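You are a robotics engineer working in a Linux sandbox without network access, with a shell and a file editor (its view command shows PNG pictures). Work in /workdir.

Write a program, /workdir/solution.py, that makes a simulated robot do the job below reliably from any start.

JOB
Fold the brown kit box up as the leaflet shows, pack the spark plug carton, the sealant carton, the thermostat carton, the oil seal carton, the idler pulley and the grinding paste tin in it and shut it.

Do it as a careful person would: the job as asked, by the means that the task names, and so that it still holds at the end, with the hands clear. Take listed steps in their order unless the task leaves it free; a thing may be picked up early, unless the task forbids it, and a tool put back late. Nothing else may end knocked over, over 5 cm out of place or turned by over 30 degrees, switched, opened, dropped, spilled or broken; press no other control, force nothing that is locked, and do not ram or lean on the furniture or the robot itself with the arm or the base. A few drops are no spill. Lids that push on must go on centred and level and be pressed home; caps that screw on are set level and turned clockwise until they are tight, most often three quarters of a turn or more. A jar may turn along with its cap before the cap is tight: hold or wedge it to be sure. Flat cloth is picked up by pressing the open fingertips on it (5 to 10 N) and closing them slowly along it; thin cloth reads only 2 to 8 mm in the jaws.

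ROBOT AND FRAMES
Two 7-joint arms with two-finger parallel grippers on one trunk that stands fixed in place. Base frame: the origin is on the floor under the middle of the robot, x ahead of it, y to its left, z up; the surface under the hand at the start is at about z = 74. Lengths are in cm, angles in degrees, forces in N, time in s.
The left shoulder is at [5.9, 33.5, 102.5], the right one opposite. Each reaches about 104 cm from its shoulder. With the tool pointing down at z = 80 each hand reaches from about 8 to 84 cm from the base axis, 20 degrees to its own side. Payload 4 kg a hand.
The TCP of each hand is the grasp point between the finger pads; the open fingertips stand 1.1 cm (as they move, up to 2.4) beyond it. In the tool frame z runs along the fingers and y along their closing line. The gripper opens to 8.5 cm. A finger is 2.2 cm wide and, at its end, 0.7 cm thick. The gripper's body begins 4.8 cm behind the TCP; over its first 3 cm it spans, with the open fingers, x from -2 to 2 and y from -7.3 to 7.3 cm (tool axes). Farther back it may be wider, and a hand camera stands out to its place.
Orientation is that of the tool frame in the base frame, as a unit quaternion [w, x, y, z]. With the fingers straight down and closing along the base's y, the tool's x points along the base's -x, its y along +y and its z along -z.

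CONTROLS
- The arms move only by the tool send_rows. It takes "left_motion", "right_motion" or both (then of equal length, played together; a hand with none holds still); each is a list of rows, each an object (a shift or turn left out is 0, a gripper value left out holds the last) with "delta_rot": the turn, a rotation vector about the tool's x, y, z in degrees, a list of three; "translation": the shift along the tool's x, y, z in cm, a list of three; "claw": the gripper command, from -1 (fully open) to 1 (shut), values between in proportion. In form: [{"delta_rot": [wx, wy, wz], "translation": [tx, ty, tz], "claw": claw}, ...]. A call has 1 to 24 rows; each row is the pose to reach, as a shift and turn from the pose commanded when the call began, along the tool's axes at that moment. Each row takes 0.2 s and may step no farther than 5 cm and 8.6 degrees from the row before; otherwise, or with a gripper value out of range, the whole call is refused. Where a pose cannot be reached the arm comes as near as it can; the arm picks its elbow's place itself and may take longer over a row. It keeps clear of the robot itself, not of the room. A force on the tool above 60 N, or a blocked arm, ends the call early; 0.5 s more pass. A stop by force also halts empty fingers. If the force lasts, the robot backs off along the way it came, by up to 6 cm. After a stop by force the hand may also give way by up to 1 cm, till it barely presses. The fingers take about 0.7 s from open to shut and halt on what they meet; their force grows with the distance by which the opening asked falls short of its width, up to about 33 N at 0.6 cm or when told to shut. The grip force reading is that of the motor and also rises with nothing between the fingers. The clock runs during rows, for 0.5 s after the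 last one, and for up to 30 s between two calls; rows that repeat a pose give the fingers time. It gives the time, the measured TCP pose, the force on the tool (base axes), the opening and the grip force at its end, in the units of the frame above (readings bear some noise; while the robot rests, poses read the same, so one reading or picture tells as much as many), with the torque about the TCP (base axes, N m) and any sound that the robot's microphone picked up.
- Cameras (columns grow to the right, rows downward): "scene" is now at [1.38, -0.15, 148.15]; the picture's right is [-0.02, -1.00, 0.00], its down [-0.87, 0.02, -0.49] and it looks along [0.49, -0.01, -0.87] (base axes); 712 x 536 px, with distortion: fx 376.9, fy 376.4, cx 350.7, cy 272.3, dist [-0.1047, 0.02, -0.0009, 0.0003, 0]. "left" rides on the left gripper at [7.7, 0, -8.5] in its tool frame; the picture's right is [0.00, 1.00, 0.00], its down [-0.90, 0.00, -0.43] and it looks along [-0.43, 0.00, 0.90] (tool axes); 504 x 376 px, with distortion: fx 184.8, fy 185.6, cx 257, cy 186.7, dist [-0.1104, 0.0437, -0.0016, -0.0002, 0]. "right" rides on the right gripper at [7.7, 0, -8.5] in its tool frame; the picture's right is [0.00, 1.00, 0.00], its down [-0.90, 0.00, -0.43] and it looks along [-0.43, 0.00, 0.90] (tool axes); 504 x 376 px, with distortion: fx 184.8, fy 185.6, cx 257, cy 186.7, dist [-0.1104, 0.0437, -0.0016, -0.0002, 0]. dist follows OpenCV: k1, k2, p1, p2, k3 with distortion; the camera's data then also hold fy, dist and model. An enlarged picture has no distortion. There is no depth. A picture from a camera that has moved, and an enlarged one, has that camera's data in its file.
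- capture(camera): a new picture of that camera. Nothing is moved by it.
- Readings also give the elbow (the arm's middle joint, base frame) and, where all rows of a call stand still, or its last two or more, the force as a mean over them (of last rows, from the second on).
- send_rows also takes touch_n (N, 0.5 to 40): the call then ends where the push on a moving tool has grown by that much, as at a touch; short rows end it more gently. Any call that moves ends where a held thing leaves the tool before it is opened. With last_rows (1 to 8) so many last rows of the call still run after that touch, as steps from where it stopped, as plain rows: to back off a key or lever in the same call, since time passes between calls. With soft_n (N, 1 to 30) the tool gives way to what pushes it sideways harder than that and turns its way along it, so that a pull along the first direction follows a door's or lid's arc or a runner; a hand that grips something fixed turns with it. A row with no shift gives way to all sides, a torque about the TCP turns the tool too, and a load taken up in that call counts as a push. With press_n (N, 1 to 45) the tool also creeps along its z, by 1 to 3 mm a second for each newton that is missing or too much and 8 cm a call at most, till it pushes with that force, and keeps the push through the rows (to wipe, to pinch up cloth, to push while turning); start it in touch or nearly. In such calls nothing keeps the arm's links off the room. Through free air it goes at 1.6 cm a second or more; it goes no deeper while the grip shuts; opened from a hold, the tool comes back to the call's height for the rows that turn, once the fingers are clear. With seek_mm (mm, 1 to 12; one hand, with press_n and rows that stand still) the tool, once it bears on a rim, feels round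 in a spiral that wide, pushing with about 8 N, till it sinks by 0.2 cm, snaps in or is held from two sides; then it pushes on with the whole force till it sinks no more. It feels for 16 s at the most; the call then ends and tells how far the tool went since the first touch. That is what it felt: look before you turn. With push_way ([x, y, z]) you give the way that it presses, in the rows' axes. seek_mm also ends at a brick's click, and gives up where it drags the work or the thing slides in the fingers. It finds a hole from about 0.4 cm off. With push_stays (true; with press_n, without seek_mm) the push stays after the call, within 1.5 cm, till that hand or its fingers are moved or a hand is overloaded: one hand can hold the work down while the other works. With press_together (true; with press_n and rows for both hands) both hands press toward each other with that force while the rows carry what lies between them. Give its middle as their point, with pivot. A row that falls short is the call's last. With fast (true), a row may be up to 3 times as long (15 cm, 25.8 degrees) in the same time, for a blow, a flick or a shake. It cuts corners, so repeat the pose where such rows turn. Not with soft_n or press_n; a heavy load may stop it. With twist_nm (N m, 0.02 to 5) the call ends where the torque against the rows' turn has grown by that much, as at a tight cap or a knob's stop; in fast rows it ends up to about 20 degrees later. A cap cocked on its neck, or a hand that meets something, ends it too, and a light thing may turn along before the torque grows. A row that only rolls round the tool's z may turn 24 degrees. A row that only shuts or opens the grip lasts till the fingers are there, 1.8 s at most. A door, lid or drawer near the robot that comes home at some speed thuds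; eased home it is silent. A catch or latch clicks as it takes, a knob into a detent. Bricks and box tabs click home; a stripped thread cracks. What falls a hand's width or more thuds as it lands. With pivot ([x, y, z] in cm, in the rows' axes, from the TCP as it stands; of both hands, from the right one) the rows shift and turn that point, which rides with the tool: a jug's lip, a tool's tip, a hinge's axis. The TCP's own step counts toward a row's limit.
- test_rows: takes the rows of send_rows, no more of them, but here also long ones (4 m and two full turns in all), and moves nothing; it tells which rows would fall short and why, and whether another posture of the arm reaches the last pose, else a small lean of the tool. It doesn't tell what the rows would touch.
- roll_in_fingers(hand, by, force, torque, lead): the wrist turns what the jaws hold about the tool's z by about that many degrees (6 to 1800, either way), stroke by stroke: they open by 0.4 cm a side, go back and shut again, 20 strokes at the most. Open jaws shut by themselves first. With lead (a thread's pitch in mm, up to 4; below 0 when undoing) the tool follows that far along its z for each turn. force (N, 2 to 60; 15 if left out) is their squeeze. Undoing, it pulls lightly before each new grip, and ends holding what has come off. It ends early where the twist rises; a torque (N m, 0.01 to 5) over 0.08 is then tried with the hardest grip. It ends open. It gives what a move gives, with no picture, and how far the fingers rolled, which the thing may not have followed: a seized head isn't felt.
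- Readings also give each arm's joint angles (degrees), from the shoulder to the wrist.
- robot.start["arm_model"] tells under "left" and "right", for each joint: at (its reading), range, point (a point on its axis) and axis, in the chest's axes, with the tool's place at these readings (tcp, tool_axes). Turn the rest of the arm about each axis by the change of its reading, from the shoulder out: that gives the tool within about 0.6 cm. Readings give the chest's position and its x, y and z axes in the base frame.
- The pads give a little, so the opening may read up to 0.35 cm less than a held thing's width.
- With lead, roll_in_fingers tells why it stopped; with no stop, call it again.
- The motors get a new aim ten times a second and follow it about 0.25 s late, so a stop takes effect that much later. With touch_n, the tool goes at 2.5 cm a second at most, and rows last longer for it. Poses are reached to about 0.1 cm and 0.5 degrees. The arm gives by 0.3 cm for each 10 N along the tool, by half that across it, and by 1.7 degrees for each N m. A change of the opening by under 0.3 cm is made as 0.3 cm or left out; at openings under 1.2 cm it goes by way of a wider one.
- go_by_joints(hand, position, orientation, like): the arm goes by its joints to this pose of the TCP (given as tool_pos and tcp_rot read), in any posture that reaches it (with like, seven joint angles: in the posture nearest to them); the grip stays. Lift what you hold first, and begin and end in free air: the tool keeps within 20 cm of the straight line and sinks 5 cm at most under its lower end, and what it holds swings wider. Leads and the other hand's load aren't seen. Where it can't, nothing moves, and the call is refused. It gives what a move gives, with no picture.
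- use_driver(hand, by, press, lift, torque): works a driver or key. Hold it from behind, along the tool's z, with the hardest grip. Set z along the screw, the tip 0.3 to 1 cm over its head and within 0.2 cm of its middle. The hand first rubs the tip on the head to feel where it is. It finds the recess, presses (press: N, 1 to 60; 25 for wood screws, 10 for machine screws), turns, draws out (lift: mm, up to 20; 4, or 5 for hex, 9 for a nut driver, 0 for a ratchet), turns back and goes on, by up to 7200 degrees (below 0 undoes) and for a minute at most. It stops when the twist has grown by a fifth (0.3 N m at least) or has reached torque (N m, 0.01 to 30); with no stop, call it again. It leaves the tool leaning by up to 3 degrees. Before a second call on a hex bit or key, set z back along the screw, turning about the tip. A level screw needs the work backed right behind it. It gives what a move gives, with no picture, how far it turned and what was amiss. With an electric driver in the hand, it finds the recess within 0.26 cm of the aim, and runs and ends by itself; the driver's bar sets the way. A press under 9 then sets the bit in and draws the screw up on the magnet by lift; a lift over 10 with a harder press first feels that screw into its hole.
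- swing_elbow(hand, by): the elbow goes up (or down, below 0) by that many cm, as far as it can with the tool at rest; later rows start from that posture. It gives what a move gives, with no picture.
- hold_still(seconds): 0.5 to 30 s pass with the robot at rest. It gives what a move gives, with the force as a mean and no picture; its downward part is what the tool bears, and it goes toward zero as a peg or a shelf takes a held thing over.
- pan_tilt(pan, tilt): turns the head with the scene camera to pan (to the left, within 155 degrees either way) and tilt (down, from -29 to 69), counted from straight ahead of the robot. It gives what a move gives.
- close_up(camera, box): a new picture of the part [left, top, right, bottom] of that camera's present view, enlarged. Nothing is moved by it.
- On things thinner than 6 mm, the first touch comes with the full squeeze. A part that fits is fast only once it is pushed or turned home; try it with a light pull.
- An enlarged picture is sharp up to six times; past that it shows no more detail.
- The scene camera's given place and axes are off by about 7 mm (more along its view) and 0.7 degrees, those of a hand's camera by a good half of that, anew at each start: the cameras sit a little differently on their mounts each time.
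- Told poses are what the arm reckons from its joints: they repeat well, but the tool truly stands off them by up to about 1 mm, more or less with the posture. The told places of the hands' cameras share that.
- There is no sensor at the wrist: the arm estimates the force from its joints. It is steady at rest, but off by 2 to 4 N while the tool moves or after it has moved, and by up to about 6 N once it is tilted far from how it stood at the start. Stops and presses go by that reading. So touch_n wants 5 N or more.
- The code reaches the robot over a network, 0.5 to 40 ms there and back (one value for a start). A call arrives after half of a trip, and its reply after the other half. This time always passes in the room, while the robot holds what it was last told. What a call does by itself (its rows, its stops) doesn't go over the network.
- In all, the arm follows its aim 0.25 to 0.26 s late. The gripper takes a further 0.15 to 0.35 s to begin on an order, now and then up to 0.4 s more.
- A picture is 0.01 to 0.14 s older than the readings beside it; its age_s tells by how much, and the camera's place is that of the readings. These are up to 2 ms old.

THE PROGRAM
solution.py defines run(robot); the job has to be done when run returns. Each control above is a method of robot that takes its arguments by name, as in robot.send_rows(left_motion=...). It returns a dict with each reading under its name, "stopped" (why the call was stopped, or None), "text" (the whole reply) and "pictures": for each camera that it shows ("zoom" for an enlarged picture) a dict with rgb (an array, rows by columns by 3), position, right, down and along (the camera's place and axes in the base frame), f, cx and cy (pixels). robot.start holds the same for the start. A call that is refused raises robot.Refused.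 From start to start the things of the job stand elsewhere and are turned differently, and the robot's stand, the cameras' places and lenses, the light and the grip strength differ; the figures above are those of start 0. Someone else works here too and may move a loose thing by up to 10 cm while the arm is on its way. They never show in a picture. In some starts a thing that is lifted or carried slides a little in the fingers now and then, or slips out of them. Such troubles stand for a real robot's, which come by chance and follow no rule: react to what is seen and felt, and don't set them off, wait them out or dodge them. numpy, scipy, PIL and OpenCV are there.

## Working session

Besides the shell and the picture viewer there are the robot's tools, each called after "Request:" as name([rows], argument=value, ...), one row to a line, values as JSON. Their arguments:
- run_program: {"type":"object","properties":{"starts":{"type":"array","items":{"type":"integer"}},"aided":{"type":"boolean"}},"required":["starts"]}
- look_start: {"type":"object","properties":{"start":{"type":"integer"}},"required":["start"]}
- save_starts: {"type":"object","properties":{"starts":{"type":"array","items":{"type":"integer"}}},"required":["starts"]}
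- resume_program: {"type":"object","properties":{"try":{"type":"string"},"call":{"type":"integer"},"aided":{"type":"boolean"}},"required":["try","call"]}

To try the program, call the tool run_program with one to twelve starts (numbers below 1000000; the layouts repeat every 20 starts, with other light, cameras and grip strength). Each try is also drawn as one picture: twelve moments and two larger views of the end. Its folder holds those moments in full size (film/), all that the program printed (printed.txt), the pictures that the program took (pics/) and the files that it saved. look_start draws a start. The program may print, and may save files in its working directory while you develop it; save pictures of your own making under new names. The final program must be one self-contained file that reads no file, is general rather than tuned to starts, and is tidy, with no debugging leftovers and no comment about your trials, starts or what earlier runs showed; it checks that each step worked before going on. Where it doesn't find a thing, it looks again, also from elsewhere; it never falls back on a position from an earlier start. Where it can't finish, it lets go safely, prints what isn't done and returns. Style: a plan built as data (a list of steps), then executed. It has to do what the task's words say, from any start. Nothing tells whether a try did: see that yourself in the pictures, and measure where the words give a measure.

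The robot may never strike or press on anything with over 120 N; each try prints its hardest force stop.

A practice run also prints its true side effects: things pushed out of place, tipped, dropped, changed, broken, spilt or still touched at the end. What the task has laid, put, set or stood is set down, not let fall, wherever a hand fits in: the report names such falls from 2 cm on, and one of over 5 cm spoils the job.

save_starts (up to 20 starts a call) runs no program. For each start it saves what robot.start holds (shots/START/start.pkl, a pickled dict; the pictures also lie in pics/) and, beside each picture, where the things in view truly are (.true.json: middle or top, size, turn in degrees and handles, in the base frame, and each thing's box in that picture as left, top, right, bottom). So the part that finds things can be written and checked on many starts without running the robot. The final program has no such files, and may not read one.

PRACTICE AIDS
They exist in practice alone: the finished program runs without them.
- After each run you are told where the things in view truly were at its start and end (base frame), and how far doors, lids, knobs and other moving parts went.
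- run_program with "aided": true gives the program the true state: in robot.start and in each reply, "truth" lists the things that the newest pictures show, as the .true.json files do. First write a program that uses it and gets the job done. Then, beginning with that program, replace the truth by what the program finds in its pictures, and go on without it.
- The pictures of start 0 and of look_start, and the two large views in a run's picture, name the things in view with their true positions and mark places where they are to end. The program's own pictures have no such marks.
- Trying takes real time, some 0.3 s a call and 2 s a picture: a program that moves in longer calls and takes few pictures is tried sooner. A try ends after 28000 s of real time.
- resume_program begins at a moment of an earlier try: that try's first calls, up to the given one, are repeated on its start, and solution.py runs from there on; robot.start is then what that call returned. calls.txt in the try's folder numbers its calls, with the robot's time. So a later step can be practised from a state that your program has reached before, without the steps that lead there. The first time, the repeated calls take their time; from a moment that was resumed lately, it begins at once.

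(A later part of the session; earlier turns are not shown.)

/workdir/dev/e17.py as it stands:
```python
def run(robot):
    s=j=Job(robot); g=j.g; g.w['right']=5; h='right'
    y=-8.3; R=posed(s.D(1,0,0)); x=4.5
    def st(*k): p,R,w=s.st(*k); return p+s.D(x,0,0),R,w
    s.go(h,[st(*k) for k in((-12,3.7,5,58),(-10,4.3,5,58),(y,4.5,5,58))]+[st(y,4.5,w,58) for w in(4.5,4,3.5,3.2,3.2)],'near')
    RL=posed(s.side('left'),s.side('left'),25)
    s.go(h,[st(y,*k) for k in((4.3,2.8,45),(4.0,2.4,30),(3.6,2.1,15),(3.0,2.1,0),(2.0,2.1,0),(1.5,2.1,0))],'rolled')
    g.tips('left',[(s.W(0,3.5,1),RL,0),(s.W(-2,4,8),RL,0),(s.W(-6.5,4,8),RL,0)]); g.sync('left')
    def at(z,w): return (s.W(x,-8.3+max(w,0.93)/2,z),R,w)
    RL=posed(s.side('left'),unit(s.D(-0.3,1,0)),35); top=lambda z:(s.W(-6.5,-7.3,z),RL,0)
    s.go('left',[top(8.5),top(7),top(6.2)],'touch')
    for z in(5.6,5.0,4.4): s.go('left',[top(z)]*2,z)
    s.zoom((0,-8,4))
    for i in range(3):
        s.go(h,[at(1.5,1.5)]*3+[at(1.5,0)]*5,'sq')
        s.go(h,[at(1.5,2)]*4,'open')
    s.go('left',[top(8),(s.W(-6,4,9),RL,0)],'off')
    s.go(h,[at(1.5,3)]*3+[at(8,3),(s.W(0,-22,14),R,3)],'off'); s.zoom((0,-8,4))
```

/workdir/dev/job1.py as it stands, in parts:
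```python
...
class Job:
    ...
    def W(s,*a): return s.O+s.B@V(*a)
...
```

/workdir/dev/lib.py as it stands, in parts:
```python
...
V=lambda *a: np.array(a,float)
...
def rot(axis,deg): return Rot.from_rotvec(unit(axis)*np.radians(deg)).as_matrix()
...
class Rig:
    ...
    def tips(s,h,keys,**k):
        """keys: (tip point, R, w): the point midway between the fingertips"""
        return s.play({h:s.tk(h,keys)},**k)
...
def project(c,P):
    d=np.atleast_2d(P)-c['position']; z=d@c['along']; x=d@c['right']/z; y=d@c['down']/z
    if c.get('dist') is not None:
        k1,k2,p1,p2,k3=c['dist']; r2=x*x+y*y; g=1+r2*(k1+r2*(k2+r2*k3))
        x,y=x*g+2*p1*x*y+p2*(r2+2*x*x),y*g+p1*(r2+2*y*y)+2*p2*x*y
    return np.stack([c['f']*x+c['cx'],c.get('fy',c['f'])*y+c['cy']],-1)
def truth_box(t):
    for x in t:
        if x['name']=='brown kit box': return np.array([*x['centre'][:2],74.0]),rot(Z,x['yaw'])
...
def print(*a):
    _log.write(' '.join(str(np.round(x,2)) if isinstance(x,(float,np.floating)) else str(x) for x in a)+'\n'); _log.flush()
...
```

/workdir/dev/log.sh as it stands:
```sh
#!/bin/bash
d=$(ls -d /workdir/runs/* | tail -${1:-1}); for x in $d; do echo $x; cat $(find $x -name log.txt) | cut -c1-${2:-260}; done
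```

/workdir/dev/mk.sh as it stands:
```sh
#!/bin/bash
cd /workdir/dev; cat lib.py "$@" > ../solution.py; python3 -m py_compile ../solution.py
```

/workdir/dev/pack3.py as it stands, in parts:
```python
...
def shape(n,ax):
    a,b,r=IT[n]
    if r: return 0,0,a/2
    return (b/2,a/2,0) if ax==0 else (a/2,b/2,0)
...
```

```bash
cd /workdir; dev/log.sh 1 200 | grep -v GAP;  python3 dev/show.py c2 w600
```

```text
/workdir/runs/055_start8
1 104s near | wt=4 iw=64 rfe=89 fw=87 rs=88 ls=86 lfe=89 | [0. 0.] -13 t0 F[-2. -3.  2.] w3.26/0 tip[ 4.  -7.6  6. ]
3 108s rolled | iw=133 wt=10 rfe=87 ls=87 lfe=87 lbe=-41 rs=88 | [-0.6  6.1] -9 t0 F[-0. -2.  6.] w2.11/0 tip[ 4.2 -7.2  1.9]
4 109s touch | iw=135 wt=10 lfe=87 rfe=87 ls=87 rs=88 lbe=-41 | [-0.6  6.1] -9 t0 F[-0. -1.  2.] w0.00/27 tip[-6.5 -7.3  6.2]
5 110s 5.6 | iw=135 wt=10 lfe=87 rfe=87 ls=87 rs=88 lbe=-41 | [-0.6  6.1] -9 t0 F[-0. -1.  1.] w0.00/26 tip[-6.5 -7.3  5.5]
6 111s 5.0 | iw=136 lfe=87 wt=10 rfe=87 ls=87 rs=88 lbe=-41 | [-0.6  6.1] -9 t0 F[-0. -0.  1.] w0.00/27 tip[-6.5 -7.3  4.9]
7 112s 4.4 | iw=136 lfe=87 wt=10 rfe=87 ls=87 rs=88 lbe=-41 | [-0.6  6.1] -9 t0 F[ 0. -0.  0.] w0.00/26 tip[-6.6 -7.3  4.4]
10 115s sq | iw=115 wt=7 lfe=87 fw=3 rfe=87 ls=87 rs=88 lbe=-41 | [-0.6  6.2] -9 t0 F[ 0. -1.  1.] w0.00/27 tip[ 4.  -7.8  1.5]
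11 116s open | iw=101 wt=6 lfe=87 fw=4 rfe=87 ls=87 rs=88 lbe=-41 | [-0.8  8.3] -9 t0 F[ 1. -1.  1.] w1.95/0 tip[ 4.  -7.3  1.5]
12 119s sq | iw=94 wt=5 lfe=87 fw=12 rfe=87 ls=87 rs=88 lbe=-41 | [-0.8  8.3] -9 t0 F[-0.  0.  0.] w0.00/27 tip[ 4.  -7.8  1.5]
13 120s open | iw=96 wt=5 lfe=87 fw=15 rfe=87 ls=87 rs=88 lbe=-41 | [-0.7  8.5] -8 t0 F[ 0. -1.  1.] w1.98/0 tip[ 4.  -7.3  1.5]
14 122s sq | iw=90 wt=5 lfe=87 fw=16 rfe=87 ls=87 rs=88 lbe=-41 | [-0.7  8.5] -8 t0 F[ 0. -0.  0.] w0.00/27 tip[ 3.9 -7.8  1.5]
15 123s open | wt=5 iw=92 lfe=87 fw=19 rfe=87 ls=87 rs=88 lbe=-41 | [-0.8  8.5] -8 t0 F[ 1. -1.  2.] w1.98/0 tip[ 4.  -7.3  1.5]
16 125s off | wt=5 iw=92 fw=19 rfe=87 lfe=87 ls=87 lbe=-41 rs=88 | [-0.8  8.5] -8 t0 F[ 1. -2.  1.] w0.00/26 tip[-6.1  4.   8.9]
17 127s off | lfe=87 ls=87 iw=78 fw=21 wt=4 rfe=87 lbe=-41 rs=88 | [-0.8  9.5] -8 t0 F[-0. -1. -1.] w2.94/0 tip[ -0.1 -21.9  14.1]
/workdir/runs/055_start8 2
```

```bash
cd /workdir/dev; python3 - <<'E'
s=open('e17.py').read().split('\n')
i=[k for k,l in enumerate(s) if "g.tips('left',[(s.W(0,3.5,1)" in l][0]
s[i],s[i+1]=s[i+1],s[i]
open('e17.py','w').write('\n'.join(s).replace("x=4\n","x=4.5\n"))
E
./mk.sh job1.py e17.py; python3 fake.py 8 2>&1 | grep -i -e gap -e error | head -4
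```

```text
  GAP 1.3 row 4 of 5
  GAP 1.4 row 0 of 2
  GAP 1.3 row 0 of 2
  GAP 1.4 row 0 of 2
```

Request:
resume_program(try="044_start8", call=28, aided=true)

```text
start 8: the program ran to its end; ended at 129 s after 19 calls; force stops 0; side effects: kit box front is still touched; kit box inner is still touched; picture: runs/056_start8/film.png
truly, at the start (base frame, cm): brown kit box middle [57.3, -7.8, 74.1], turned -12.0 degrees; spark plug carton middle [50.3, 32.0, 75.2], turned -80.0 degrees; brown kit box inside top [57.3, -7.6, 74.3], turned -12.0 degrees; sealant carton middle [82.1, 26.1, 75.1], turned 116.0 degrees; thermostat carton middle [42.3, -30.4, 75.4], turned -28.0 degrees; oil seal carton middle [47.0, -42.9, 74.9], turned 136.0 degrees; idler pulley middle [72.9, -37.5, 75.2], turned 147.0 degrees; grinding paste tin middle [60.2, 37.0, 75.2], turned -136.0 degrees; brown kit box inner wall middle [53.8, -24.1, 74.1], turned to -0.0 degrees (shut 90.0, open 0.0); brown kit box wall top middle [54.4, -21.3, 74.1], turned to -0.0 degrees (shut 90.0, open 0.0); brown kit box front wall middle [55.0, -18.4, 74.1], turned to -0.0 degrees (shut 90.0, open 0.0); brown kit box right front ear middle [68.1, -21.1, 74.1], turned to -0.0 degrees (shut 90.0, open 0.0); brown kit box left lid wing middle [49.8, 15.8, 74.1], turned to 0.0 degrees (shut 90.0, open 0.0); brown kit box left front ear middle [42.0, -15.5, 74.1], turned to -0.0 degrees (shut 90.0, open 0.0); brown kit box lid middle [61.7, 12.9, 74.1], turned to 0.0 degrees (shut 90.0, open 0.0); brown kit box lid flap middle [63.8, 22.5, 74.1], turned to 0.0 degrees (shut 90.0, open 0.0)
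truly, at the end (base frame, cm): brown kit box middle [51.3, -22.7, 83.2], turned -16.0 degrees; spark plug carton middle [50.3, 32.0, 75.2], turned -80.0 degrees; brown kit box inside top [51.4, -22.5, 83.3], turned -16.0 degrees; sealant carton middle [82.1, 26.1, 75.1], turned 116.0 degrees; thermostat carton middle [42.3, -30.4, 75.4], turned -28.0 degrees; oil seal carton middle [47.0, -42.9, 74.9], turned 136.0 degrees; idler pulley middle [72.9, -37.5, 75.2], turned 147.0 degrees; grinding paste tin middle [60.2, 37.0, 75.2], turned -136.0 degrees; brown kit box right front ear middle [55.8, -31.1, 89.4], turned to 89.4 degrees (shut 90.0, open 0.0); brown kit box wall top middle [48.0, -28.5, 90.5], turned to 43.0 degrees (shut 90.0, open 0.0); brown kit box inner wall middle [48.8, -27.4, 88.3], turned to 103.2 degrees (shut 90.0, open 0.0); brown kit box front wall middle [48.4, -29.4, 87.8], turned to 87.5 degrees (shut 90.0, open 0.0); brown kit box lid middle [57.9, -3.2, 78.4], turned to 1.9 degrees (shut 90.0, open 0.0); brown kit box right side middle [61.1, -24.7, 88.0], turned to 88.6 degrees (shut 90.0, open 0.0); brown kit box left lid wing middle [46.5, 0.3, 75.7], turned to 0.0 degrees (shut 90.0, open 0.0); brown kit box back wall middle [54.7, -12.7, 80.5], turned to 1.4 degrees (shut 90.0, open 0.0)
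truly, parts that move: brown kit box inner wall turns from 90 (shut) to 0 (open) degrees: -0 at the start, -0 to 128.7 on the way, 103.2 at the end; brown kit box wall top turns from 90 (shut) to 0 (open) degrees: -0 at the start, -0 to 59.5 on the way, 43 at the end; brown kit box front wall turns from 90 (shut) to 0 (open) degrees: -0 at the start, -0 to 90.5 on the way, 87.5 at the end; brown kit box right front ear turns from 90 (shut) to 0 (open) degrees: -0 at the start, -0 to 90 on the way, 89.4 at the end; brown kit box left lid wing turns from 90 (shut) to 0 (open) degrees: 0 at the start, 0 to 0 on the way, 0 at the end; brown kit box left front ear turns from 90 (shut) to 0 (open) degrees: -0 at the start, -0 to 90 on the way, 89.4 at the end; brown kit box lid turns from 90 (shut) to 0 (open) degrees: 0 at the start, 0 to 1.9 on the way, 1.9 at the end; brown kit box lid flap turns from 90 (shut) to 0 (open) degrees: 0 at the start, 0 to 0 on the way, 0 at the end
```

```bash
cd /workdir; dev/log.sh 1 200 | grep -v GAP;  python3 dev/show.py c2 w600
```

```text
/workdir/runs/056_start8
1 104s near | wt=4 rfe=89 iw=64 fw=88 rs=88 ls=86 lfe=89 | [0. 0.] -13 t0 F[-2. -3.  2.] w3.17/0 tip[ 4.6 -7.5  5.9]
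2 107s rolled | rfe=90 wt=24 iw=129 fw=90 rs=88 ls=87 lfe=90 | [0. 0.] -13 t0 F[-2. -3. 15.] w2.30/7 tip[ 4.7 -7.1  2.6]
4 110s touch | rfe=90 iw=126 wt=31 fw=90 lfe=90 ls=87 rs=88 lbe=-41 | [0. 0.] -13 t0 F[-0. -0.  2.] w0.00/26 tip[-6.5 -7.3  6.2]
5 110s 5.6 | rfe=90 iw=126 wt=31 fw=90 lfe=90 ls=87 rs=88 lbe=-41 | [0. 0.] -13 t0 F[-1. -1.  3.] w0.00/27 tip[-6.5 -7.3  5.7]
6 111s 5.0 | rfe=90 iw=126 wt=32 fw=90 lfe=90 ls=87 rs=88 lbe=-41 | [0. 0.] -13 t0 F[-3.  2. 11.] w0.00/23 tip[-6.5 -7.3  5.7]
7 112s 4.4 | rfe=90 iw=125 wt=34 fw=90 lfe=90 ls=87 rs=88 lbe=-41 | [0. 0.] -13 t1 F[-5.  3. 21.] w0.00/23 tip[-6.5 -7.4  5.6]
10 115s sq | rfe=90 iw=121 fw=90 wt=58 lfe=90 ls=88 rs=89 lbe=-41 bw=-1 | [0. 0.] -13 t1 F[-0. -2.  2.] w0.93/31 tip[ 4.7 -7.9  1.7]
11 116s open | rfe=90 iw=107 fw=89 wt=57 lfe=90 ls=88 rs=89 lbe=-41 | [0. 0.] -13 t0 F[ 2. -2.  2.] w2.11/2 tip[ 4.6 -7.3  1.7]
  stopped 12 stopped in row 6 (right hand): the held thing left the tool; the comma
13 120s sq | rfe=90 iw=120 fw=90 wt=59 lfe=90 ls=88 rs=89 lbe=-41 bw=-1 | [ 0.  -0.2] -13 t1 F[-1. -4.  2.] w0.93/33 tip[ 4.6 -8.   1.5]
14 121s open | rfe=90 iw=106 fw=89 wt=58 lfe=90 ls=88 rs=89 lbe=-41 | [ 0.  -0.1] -12 t0 F[ 2. -4. -0.] w2.11/2 tip[ 4.5 -7.3  1.5]
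15 123s sq | rfe=90 iw=120 fw=90 wt=60 lfe=90 ls=88 rs=89 lbe=-41 bw=-2 | [ 0.  -0.1] -12 t1 F[ 1. -2. -0.] w0.96/28 tip[ 4.5 -7.9  1.5]
16 124s open | rfe=90 iw=105 fw=89 wt=59 lfe=90 ls=88 rs=89 lbe=-41 | [ 0.  -0.1] -12 t0 F[ 0. -2. -0.] w2.11/2 tip[ 4.5 -7.3  1.5]
17 126s off | rfe=90 iw=114 fw=89 wt=50 rs=89 ls=88 lbe=-41 lfe=90 | [0.1 0. ] -13 t0 F[-0.  0. -1.] w0.00/27 tip[-6.   3.9  9. ]
18 128s off | rfe=89 wt=43 iw=103 fw=88 lid=2 rs=89 bw=1 lfe=89 | [ -3.2 -15.7] -16 t19 F[-0.  0. -0.] w3.07/2 tip[ -0. -22.  14.]
/workdir/runs/056_start8 2
```

```bash
cd /workdir/dev; sed -i "s/top=lambda z:(s.W(-6.5,-7.3,z),RL,0)/top=lambda z:(s.W(-6.5,-7.9,z),RL,0)/; s/for z in(5.6,5.0,4.4)/for z in(5.0,4.2,3.5)/; s/unit(s.D(-0.3,1,0)),35/unit(s.D(-0.5,1,0)),32/" e17.py; sed -i "s/s.go(h,\[at(1.5,2)\]\*4,'open')/s.go(h,[at(1.5,1.5)]*5,'open'); s.rep('l','left')/" e17.py; sed -i '$d' e17.py; ./mk.sh job1.py e17.py; python3 fake.py 8 2>&1 | grep -i -e gap -e error | head -4
```

```text
  GAP 1.5 row 4 of 5
  GAP 1.5 row 0 of 2
  GAP 1.5 row 0 of 2
  GAP 1.4 row 0 of 2
```

Request:
resume_program(try="044_start8", call=28, aided=true)

```text
start 8: the program ran to its end; ended at 125 s after 16 calls; force stops 0; side effects: none; picture: runs/057_start8/film.png
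truly, at the start (base frame, cm): brown kit box middle [57.3, -7.8, 74.1], turned -12.0 degrees; spark plug carton middle [50.3, 32.0, 75.2], turned -80.0 degrees; brown kit box inside top [57.3, -7.6, 74.3], turned -12.0 degrees; sealant carton middle [82.1, 26.1, 75.1], turned 116.0 degrees; thermostat carton middle [42.3, -30.4, 75.4], turned -28.0 degrees; oil seal carton middle [47.0, -42.9, 74.9], turned 136.0 degrees; idler pulley middle [72.9, -37.5, 75.2], turned 147.0 degrees; grinding paste tin middle [60.2, 37.0, 75.2], turned -136.0 degrees; brown kit box inner wall middle [53.8, -24.1, 74.1], turned to -0.0 degrees (shut 90.0, open 0.0); brown kit box wall top middle [54.4, -21.3, 74.1], turned to -0.0 degrees (shut 90.0, open 0.0); brown kit box front wall middle [55.0, -18.4, 74.1], turned to -0.0 degrees (shut 90.0, open 0.0); brown kit box right front ear middle [68.1, -21.1, 74.1], turned to -0.0 degrees (shut 90.0, open 0.0); brown kit box left lid wing middle [49.8, 15.8, 74.1], turned to 0.0 degrees (shut 90.0, open 0.0); brown kit box left front ear middle [42.0, -15.5, 74.1], turned to -0.0 degrees (shut 90.0, open 0.0); brown kit box lid middle [61.7, 12.9, 74.1], turned to 0.0 degrees (shut 90.0, open 0.0); brown kit box lid flap middle [63.8, 22.5, 74.1], turned to 0.0 degrees (shut 90.0, open 0.0)
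truly, at the end (base frame, cm): brown kit box middle [58.0, -8.0, 74.1], turned -12.0 degrees; spark plug carton middle [50.3, 32.0, 75.2], turned -80.0 degrees; brown kit box inside top [58.1, -7.9, 74.3], turned -12.0 degrees; sealant carton middle [82.1, 26.1, 75.1], turned 116.0 degrees; thermostat carton middle [42.3, -30.4, 75.4], turned -28.0 degrees; oil seal carton middle [47.0, -42.9, 74.9], turned 136.0 degrees; idler pulley middle [72.9, -37.5, 75.2], turned 147.0 degrees; grinding paste tin middle [60.2, 37.0, 75.2], turned -136.0 degrees; brown kit box right front ear middle [64.0, -17.3, 76.9], turned to 89.6 degrees (shut 90.0, open 0.0); brown kit box inner wall middle [56.5, -15.3, 76.9], turned to 94.0 degrees (shut 90.0, open 0.0); brown kit box front wall middle [56.4, -16.0, 76.8], turned to 89.5 degrees (shut 90.0, open 0.0); brown kit box wall top middle [56.4, -15.7, 79.5], turned to 85.2 degrees (shut 90.0, open 0.0); brown kit box right side middle [68.5, -10.2, 76.8], turned to 88.9 degrees (shut 90.0, open 0.0); brown kit box left side middle [47.5, -5.8, 76.8], turned to 88.9 degrees (shut 90.0, open 0.0); brown kit box left back ear middle [47.7, 4.4, 76.8], turned to -40.9 degrees (shut 90.0, open 0.0); brown kit box left front ear middle [48.8, -14.1, 76.9], turned to 89.6 degrees (shut 90.0, open 0.0)
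truly, parts that move: brown kit box inner wall turns from 90 (shut) to 0 (open) degrees: -0 at the start, -0 to 128.7 on the way, 94 at the end; brown kit box wall top turns from 90 (shut) to 0 (open) degrees: -0 at the start, -0 to 85.2 on the way, 85.2 at the end; brown kit box front wall turns from 90 (shut) to 0 (open) degrees: -0 at the start, -0 to 90.5 on the way, 89.5 at the end; brown kit box right front ear turns from 90 (shut) to 0 (open) degrees: -0 at the start, -0 to 90 on the way, 89.6 at the end; brown kit box left lid wing turns from 90 (shut) to 0 (open) degrees: 0 at the start, 0 to 0 on the way, 0 at the end; brown kit box left front ear turns from 90 (shut) to 0 (open) degrees: -0 at the start, -0 to 90 on the way, 89.6 at the end; brown kit box lid turns from 90 (shut) to 0 (open) degrees: 0 at the start, 0 to 0 on the way, 0 at the end; brown kit box lid flap turns from 90 (shut) to 0 (open) degrees: 0 at the start, 0 to 0 on the way, 0 at the end
```

```bash
cd /workdir; dev/log.sh 1 200 | grep -v GAP;  python3 dev/show.py c2 w600
```

```text
/workdir/runs/057_start8
1 104s near | wt=4 rfe=89 iw=64 fw=88 rs=88 ls=86 lfe=89 | [0. 0.] -13 t0 F[-2. -3.  2.] w3.17/0 tip[ 4.6 -7.5  5.9]
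2 107s rolled | rfe=90 wt=24 iw=129 fw=90 rs=88 ls=87 lfe=90 | [0. 0.] -13 t0 F[-2. -3. 15.] w2.30/7 tip[ 4.7 -7.1  2.6]
4 110s touch | rfe=90 iw=126 wt=31 fw=90 lfe=90 ls=87 rs=88 lbe=-41 | [0. 0.] -13 t0 F[-0. -0.  1.] w0.00/26 tip[-6.5 -7.9  6.2]
5 110s 5.0 | rfe=90 iw=126 wt=32 fw=90 lfe=90 ls=87 rs=88 lbe=-41 | [0. 0.] -13 t1 F[-5.  3. 17.] w0.00/27 tip[-6.5 -8.   6.1]
6 111s 4.2 | rfe=90 iw=125 wt=34 fw=90 lfe=90 ls=87 rs=88 lbe=-41 | [0. 0.] -13 t1 F[-7.  5. 28.] w0.00/23 tip[-6.5 -8.1  6. ]
7 112s 3.5 | rfe=90 iw=124 wt=37 fw=90 lfe=90 ls=87 rs=88 lbe=-41 | [0. 0.] -13 t2 F[-8.  7. 36.] w0.00/22 tip[-6.5 -8.2  6. ]
10 115s sq | rfe=90 iw=121 fw=90 wt=58 lfe=90 ls=88 rs=88 lbe=-41 bw=-2 | [ 0.  -0.1] -13 t1 F[ 1. -3.  2.] w0.96/33 tip[ 4.7 -7.9  1.7]
11 116s open | rfe=90 iw=99 fw=89 wt=73 lfe=90 ls=88 rs=88 lbe=-41 bw=-2 | [ 0.  -0.1] -13 t2 F[-0. -5.  2.] w1.63/3 tip[ 4.7 -7.7  1.7]
11 116s l | rfe=90 iw=99 fw=89 wt=73 lfe=90 ls=88 rs=88 lbe=-41 bw=-2 | [ 0.  -0.1] -13 t2 F[-8.  7. 32.] w0.00/23 tip[-6.4 -8.1  5.7]
12 118s sq | rfe=90 iw=110 fw=90 wt=71 lfe=90 ls=88 rs=88 lbe=-41 bw=-1 | [ 0.  -0.1] -12 t1 F[ 2. -2.  1.] w0.96/30 tip[ 4.7 -7.9  1.7]
  SOUND ['heard: click, click']
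13 120s open | rfe=90 iw=95 fw=90 wt=84 lfe=90 ls=89 rs=89 lbe=-41 bw=-2 | [ 0.  -0.1] -12 t2 F[ 2. -5.  1.] w1.60/2 tip[ 4.6 -7.7  1.5]
13 120s l | rfe=90 iw=95 fw=90 wt=84 lfe=90 ls=89 rs=89 lbe=-41 bw=-2 | [ 0.  -0.1] -12 t2 F[-7.  7. 30.] w0.00/23 tip[-6.3 -8.   5.6]
14 122s sq | rfe=90 iw=96 fw=90 wt=85 lfe=90 ls=89 rs=89 lbe=-41 | [ 0.  -0.1] -12 t0 F[-0. -4.  1.] w0.96/33 tip[ 4.5 -7.9  1.5]
15 124s open | rfe=90 iw=94 fw=90 wt=85 lfe=90 ls=89 rs=89 lbe=-41 bw=-2 | [ 0.  -0.1] -12 t2 F[ 2. -4. -0.] w1.60/2 tip[ 4.5 -7.7  1.5]
15 124s l | rfe=90 iw=94 fw=90 wt=85 lfe=90 ls=89 rs=89 lbe=-41 bw=-2 | [ 0.  -0.1] -12 t2 F[-6.  6. 29.] w0.00/22 tip[-6.3 -8.1  5.6]
16 125s off | rfe=90 iw=94 fw=90 wt=85 rs=89 ls=89 lbe=-41 lfe=90 | [0. 0.] -12 t0 F[ 1. -1.  1.] w0.00/26 tip[-6.  4.  9.]
/workdir/runs/057_start8 1
```

```bash
cd /workdir; python3 - <<'E'
import json,pickle,numpy as np
for n in range(20):
    s=pickle.load(open(f'shots/{n}/start.pkl','rb')); T={}
    for c in('scene','left','right'):
        for t in json.load(open(f'shots/{n}/pics/000_{c}.true.json'))['things']: T[t['name']]=t
    b=T['brown kit box']
    print(n,b['centre'],b['yaw'],b['foot_top_z'],s['head pan, tilt'],np.round(s['left_tool_pos']),np.round(s['right_tool_pos']),' '.join(f"{k[:4]}{np.round(T[k]['centre'][:2]).astype(int)}" for k in T if 'kit box' not in k), len({tuple(T[k]['size']) for k in T if 'size' in T[k]}))
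print({k:(v if k!='rgb' else v.shape) for k,v in s['pictures']['scene'].items()}); print([k for k in s])
print(open('runs/054_start8/pics/193_zoom.json').read())
E
```

```text
0 [44.8, -8.1, 74.1] -21.0 [74.0, 74.3] [-1.2, 60.7] [ 51.  18. 100.] [ 50. -21. 104.] spar[36 32] seal[56 39] ther[ 63 -30] oil [ 33 -38] idle[ 51 -38] grin[43 41] 8
1 [43.4, -9.0, 74.1] 34.0 [74.0, 74.3] [-6.7, 55.4] [ 44.  14. 105.] [ 50. -34.  98.] spar[35 27] seal[60 20] ther[ 42 -51] oil [ 57 -34] idle[ 71 -41] grin[44 32] 8
2 [43.5, -12.9, 74.1] 6.0 [74.0, 74.3] [-6.4, 68.8] [52. 17. 97.] [ 45. -31. 105.] spar[32 34] seal[49 34] ther[ 49 -40] oil [ 38 -44] idle[ 59 -38] grin[42 25] leaf[73  4] 9
3 [55.3, -21.7, 74.1] 28.0 [74.0, 74.3] [-8.1, 54.3] [ 45.   8. 106.] [ 48. -40. 103.] spar[51 21] seal[50 32] ther[ 57 -49] oil [ 69 -42] idle[ 64 -58] grin[65 28] 8
4 [52.6, -18.4, 74.1] -24.0 [74.0, 74.3] [-20.0, 50.8] [ 46.   6. 102.] [ 51. -46. 105.] spar[41 31] seal[68 25] ther[ 37 -37] oil [ 37 -50] idle[ 57 -42] grin[42  8] 8
5 [50.0, -20.9, 74.1] -12.0 [74.0, 74.3] [-13.1, 58.4] [ 46.   4. 100.] [ 45. -31. 107.] spar[65 24] seal[55 24] ther[ 56 -52] oil [ 44 -49] idle[ 69 -47] grin[45 22] 8
6 [56.6, -18.3, 74.1] 8.0 [74.0, 74.3] [-18.9, 42.8] [57.  8. 97.] [ 31. -74.  97.] spar[79 15] seal[68 21] ther[ 55 -50] oil [ 54 -60] idle[ 82 -51] grin[49 22] shor[ 47 -84] 9
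7 [55.9, 3.7, 74.1] 34.0 [74.0, 74.3] [8.5, 53.3] [ 50.  22. 105.] [ 52. -16. 100.] spar[61 42] seal[47 44] ther[ 50 -29] oil [ 78 -24] idle[ 72 -32] grin[62 33] 8
8 [57.3, -7.8, 74.1] -12.0 [74.0, 74.3] [-0.3, 45.4] [ 51.  20. 105.] [ 54. -32.  98.] spar[50 32] seal[82 26] ther[ 42 -30] oil [ 47 -43] idle[ 73 -38] grin[60 37] 8
9 [58.5, -17.3, 74.1] 14.0 [74.0, 74.3] [-9.2, 50.7] [46.  4. 99.] [ 45. -31. 107.] spar[51 21] seal[71 21] ther[ 37 -42] oil [ 47 -50] idle[ 62 -46] grin[50 31] 8
10 [44.5, -7.0, 74.1] 7.0 [74.0, 74.3] [-1.6, 58.4] [ 52.  17. 102.] [ 47. -27. 102.] spar[35 30] seal[60 32] ther[ 39 -41] oil [ 47 -36] idle[ 60 -36] grin[40 40] 8
11 [55.6, -14.3, 74.1] 16.0 [74.0, 74.3] [-3.7, 54.4] [53. 14. 97.] [ 45. -30. 103.] spar[46 27] seal[73 21] ther[ 41 -46] oil [ 55 -52] idle[ 38 -35] grin[57 38] 8
12 [46.7, -7.9, 74.1] 18.0 [74.0, 74.3] [8.0, 64.6] [49. 24. 98.] [ 49. -23. 106.] spar[67 41] seal[40 31] ther[ 61 -35] oil [ 35 -35] idle[ 28 -22] grin[47 41] 8
13 [54.2, -9.8, 74.1] -16.0 [74.0, 74.3] [-10.1, 60.0] [ 52.  16. 104.] [ 48. -36. 100.] spar[34 20] seal[70 27] ther[ 46 -52] oil [ 47 -33] idle[ 61 -55] grin[47 30] 8
14 [51.3, -8.8, 74.1] 0.0 [74.0, 74.3] [-2.5, 52.0] [ 53.  14. 103.] [ 56. -39.  99.] spar[46 29] seal[78 14] ther[ 52 -35] oil [ 50 -45] idle[ 72 -52] grin[74 28] 8
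15 [54.8, -5.9, 74.1] 4.0 [74.0, 74.3] [-6.1, 44.8] [52. 15. 97.] [ 51. -32. 100.] spar[83 25] seal[65 35] ther[ 86 -37] oil [ 78 -49] idle[ 63 -38] grin[50 37] 8
16 [64.0, -15.6, 74.1] 5.0 [74.0, 74.3] [-5.2, 52.9] [ 53.  11. 100.] [ 45. -31. 108.] spar[50 26] seal[64 25] ther[ 54 -54] oil [ 51 -42] idle[ 66 -44] grin[50 38] 8
17 [57.2, -3.2, 74.1] -17.0 [74.0, 74.3] [3.7, 56.6] [ 51.  20. 104.] [ 51. -18.  99.] spar[58 34] seal[54 45] ther[ 54 -34] oil [ 72 -26] idle[ 81 -28] grin[66 47] 8
18 [59.2, -15.2, 74.1] 3.0 [74.0, 74.3] [-15.0, 49.1] [ 46.   6. 101.] [ 46. -30. 106.] spar[67 23] seal[78 19] ther[ 58 -60] oil [ 59 -45] idle[ 82 -49] grin[57 26] 8
19 [54.2, -25.7, 74.1] 7.0 [74.0, 74.3] [-10.9, 53.8] [38.  1. 98.] [ 42. -44. 108.] spar[72 24] seal[58 17] ther[ 70 -54] oil [ 47 -56] idle[ 59 -53] grin[48 26] 8
{'position': array([  2.08,  -1.48, 149.04]), 'right': array([-0.189, -0.982,  0.   ]), 'down': array([-0.7925,  0.1526, -0.5904]), 'along': array([ 0.5798, -0.1116, -0.8071]), 'f': 393.3, 'cx': 350.7, 'cy': 272.3, 'fy': 392.8, 'dist': array([-0.1047,  0.02  , -0.0009,  0.0003,  0.    ]), 'model': 'radial', 'age_s': 0.055, 'rgb': (536, 712, 3)}
['stopped', 'text', 'clock', 'left_tool_pos', 'left_tcp_rot', 'left_ft_force', 'left_wrist_torque', 'left_width', 'left_grip_force', 'left_joint angles', 'left_elbow', 'right_tool_pos', 'right_tcp_rot', 'right_ft_force', 'right_wrist_torque', 'right_width', 'right_grip_force', 'right_joint angles', 'right_elbow', 'chest position', 'chest axes', 'head pan, tilt', 'pictures', 'arm_model']
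{"position": [3.33, -0.04, 149.98], "right": [-0.0053, -1.0, 0.0], "down": [-0.712, 0.0037, -0.7021], "along": [0.7021, -0.0037, -0.7121], "f": 1318.2, "cx": 221.4, "cy": 79.8, "age_s": 0.083}
```

```bash
cd /workdir; python3 - <<'E'
import json,pickle,numpy as np,cv2
exec(open('dev/lib.py').read().split('_log=')[0])
def ch(c,P):
    u=project(c,P).round().astype(int); ok=(u[:,0]>=0)&(u[:,1]>=0)&(u[:,0]<c['rgb'].shape[1])&(u[:,1]<c['rgb'].shape[0]); u=u[ok]
    p=np.log(c['rgb'][u[:,1],u[:,0]].astype(float)+4); return np.stack([p[:,0]-p[:,2],p[:,1]-(p[:,0]+p[:,2])/2,p[:,1]],1)
ims=[]
for n in range(20):
    s=pickle.load(open(f'shots/{n}/start.pkl','rb')); t=json.load(open(f'shots/{n}/pics/000_scene.true.json'))['things']; O,B=truth_box(t)
    G=np.array([[x,y,0] for x in range(-9,10) for y in range(-12,25)])@B.T+O
    H=np.array([[x,y,0] for x in (-13,-12,12,13) for y in (-17,-16,-18,31,32,33)])@B.T+O
    out=[]
    for cam in('scene','left','right'):
        c=s['pictures'][cam]; a=ch(c,G); b=ch(c,H)
        out.append(f"{np.median(a,0)} {np.median(b,0)} sd{a[:,0].std():.2f}")
    if n<10: print(n,*out)
    c=s['pictures']['scene']; xs,ys=np.meshgrid(np.arange(50,15,-0.1),np.arange(55,-25,-0.1),indexing='ij')
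    u=project(c,np.stack([xs.ravel(),ys.ravel(),0*xs.ravel()+74],1)).astype(np.float32).reshape(*xs.shape,2)
    if n in(0,1,6,7,12,15): ims.append(cv2.remap(c['rgb'],u[...,0],u[...,1],cv2.INTER_CUBIC)[...,::-1])
cv2.imwrite('pics/t.png',np.vstack([np.hstack(ims[i:i+2]) for i in(0,2,4)]))
E
```

```text
0 [0.42 0.02 4.83] [ 0.05 -0.01  4.81] sd0.03 [0.44 0.01 4.96] [ 0.1  -0.02  4.84] sd0.03 [0.41 0.02 4.91] [ 0.06 -0.01  4.83] sd0.02
1 [0.53 0.02 5.01] [ 0.18 -0.    4.9 ] sd0.02 [0.52 0.03 5.  ] [0.19 0.   4.98] sd0.02 [0.55 0.04 4.99] [0.2  0.01 4.92] sd0.03
2 [0.56 0.03 5.09] [0.21 0.   5.07] sd0.02 [0.48 0.03 5.21] [0.14 0.   5.05] sd0.02 [0.49 0.03 5.08] [ 0.14 -0.    5.01] sd0.03
3 [0.49 0.03 4.99] [ 0.12 -0.    4.9 ] sd0.02 [0.48 0.02 5.06] [ 0.13 -0.    4.93] sd0.02 [0.44 0.04 4.84] [0.09 0.   4.7 ] sd0.02
4 [0.53 0.03 4.98] [0.16 0.   4.91] sd0.02 [0.5  0.03 5.03] [ 0.15 -0.    4.92] sd0.03 [0.58 0.03 4.96] [ 0.21 -0.    4.75] sd0.03
5 [0.51 0.02 4.96] [0.15 0.   4.85] sd0.03 [0.46 0.01 5.11] [ 0.11 -0.02  5.11] sd0.02 [0.48 0.03 4.93] [ 0.11 -0.    4.95] sd0.02
6 [0.54 0.04 5.15] [0.19 0.01 5.04] sd0.02 [0.51 0.04 5.19] [0.19 0.02 4.89] sd0.02 [0.5  0.04 5.05] [0.15 0.02 4.9 ] sd0.02
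7 [0.41 0.03 5.01] [0.06 0.01 4.96] sd0.02 [0.41 0.03 5.11] [0.08 0.   4.66] sd0.02 [0.46 0.03 5.02] [0.12 0.01 4.9 ] sd0.03
8 [0.51 0.04 5.04] [0.14 0.   5.01] sd0.03 [0.51 0.03 5.03] [ 0.16 -0.    4.98] sd0.03 [0.47 0.03 5.09] [0.11 0.   5.08] sd0.02
9 [0.48 0.04 5.02] [0.12 0.01 4.97] sd0.03 [0.54 0.04 5.  ] [0.19 0.01 4.96] sd0.08 [0.55 0.03 4.95] [ 0.2  -0.    4.92] sd0.03
```

View /workdir/pics/t.png

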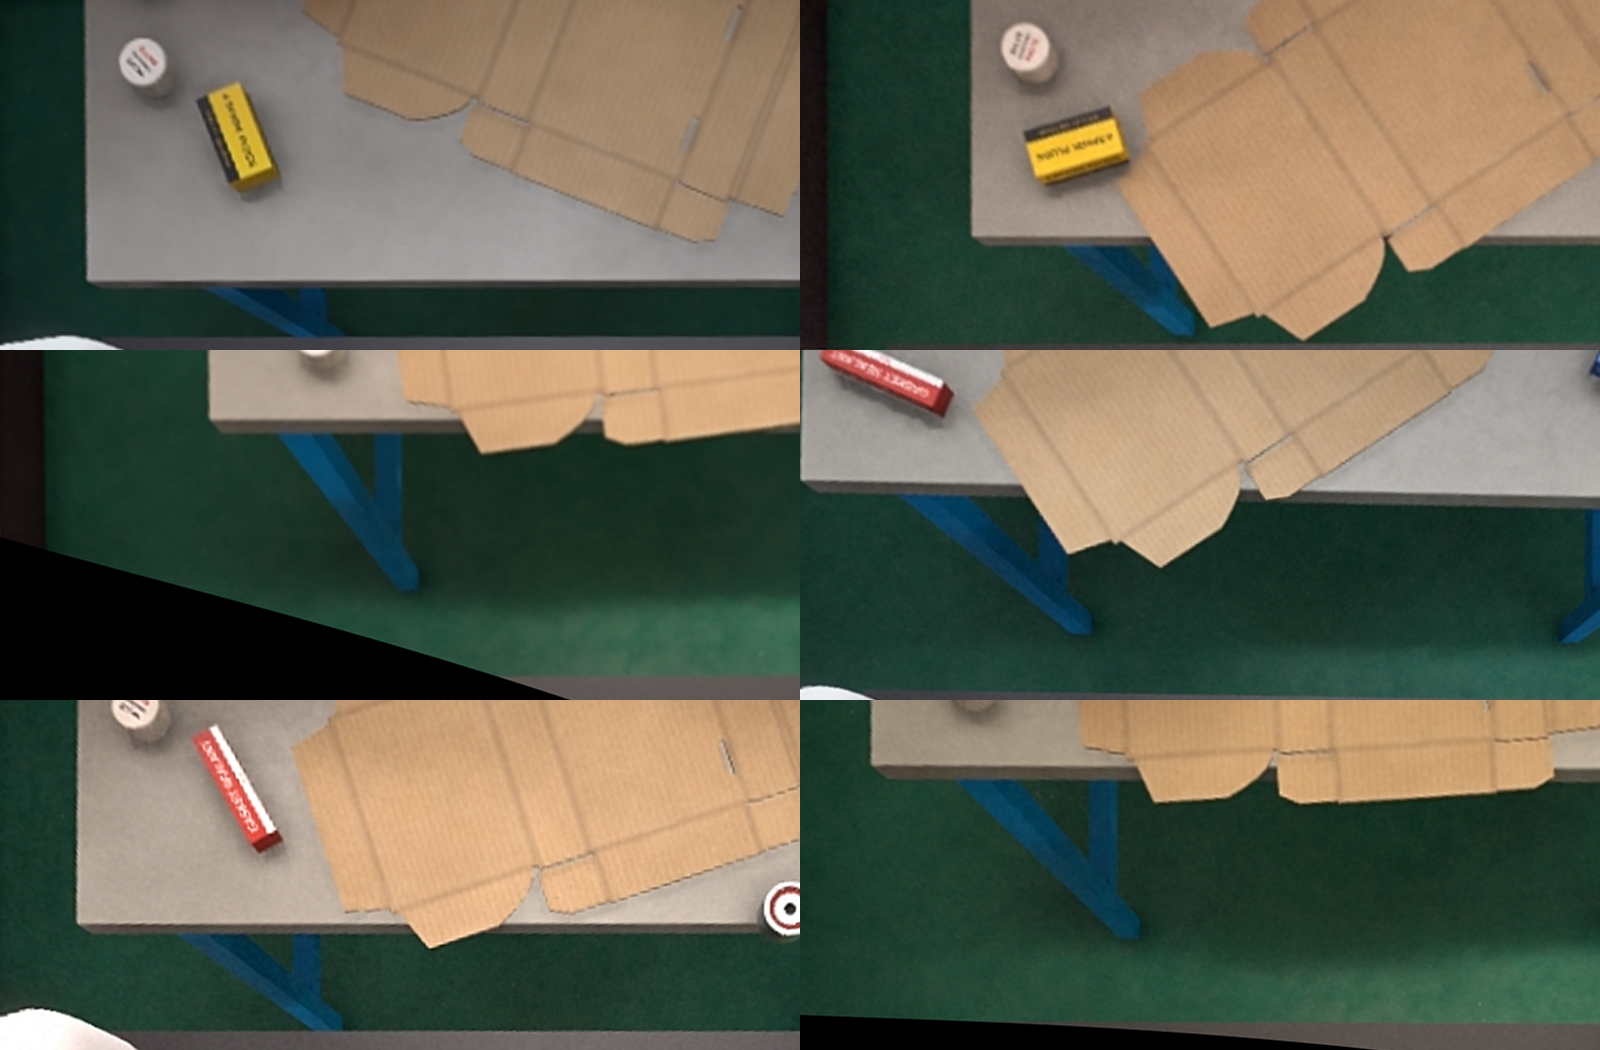

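```bash
cd /workdir; python3 - <<'E'
import json,pickle,numpy as np,cv2
exec(open('dev/lib.py').read().split('_log=')[0])
names=['spark plug carton','sealant carton','thermostat carton','oil seal carton','idler pulley','grinding paste tin']
rows=[]
for nm in names:
    ims=[]
    for n in range(20):
        s=pickle.load(open(f'shots/{n}/start.pkl','rb'))
        for cam in('left','right'):
            t=[x for x in json.load(open(f'shots/{n}/pics/000_{cam}.true.json'))['things'] if x['name']==nm]
            if not t: continue
            t=t[0]; c=s['pictures'][cam]; P=V(*t['centre'][:2],t['foot_top_z'][1]); d=P-c['position']
            if d@c['along']/np.linalg.norm(d)<0.75: continue
            a,b=np.meshgrid(np.arange(-8,8,0.08),np.arange(5,-5,-0.08)); Q=np.stack([a.ravel(),b.ravel(),0*a.ravel()],1)@rot(Z,t['yaw']).T+P
            u=project(c,Q).astype(np.float32).reshape(*a.shape,2); im=cv2.remap(c['rgb'],u[...,0],u[...,1],cv2.INTER_CUBIC)
            ims.append((np.linalg.norm(d),im))
    ims=[i for d,i in sorted(ims,key=lambda x:x[0])][:7]
    rows.append(np.hstack(ims+[0*ims[0]]*(7-len(ims))))
cv2.imwrite('pics/t.png',np.vstack(rows)[...,::-1])
E
```

```text
(no output)
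```

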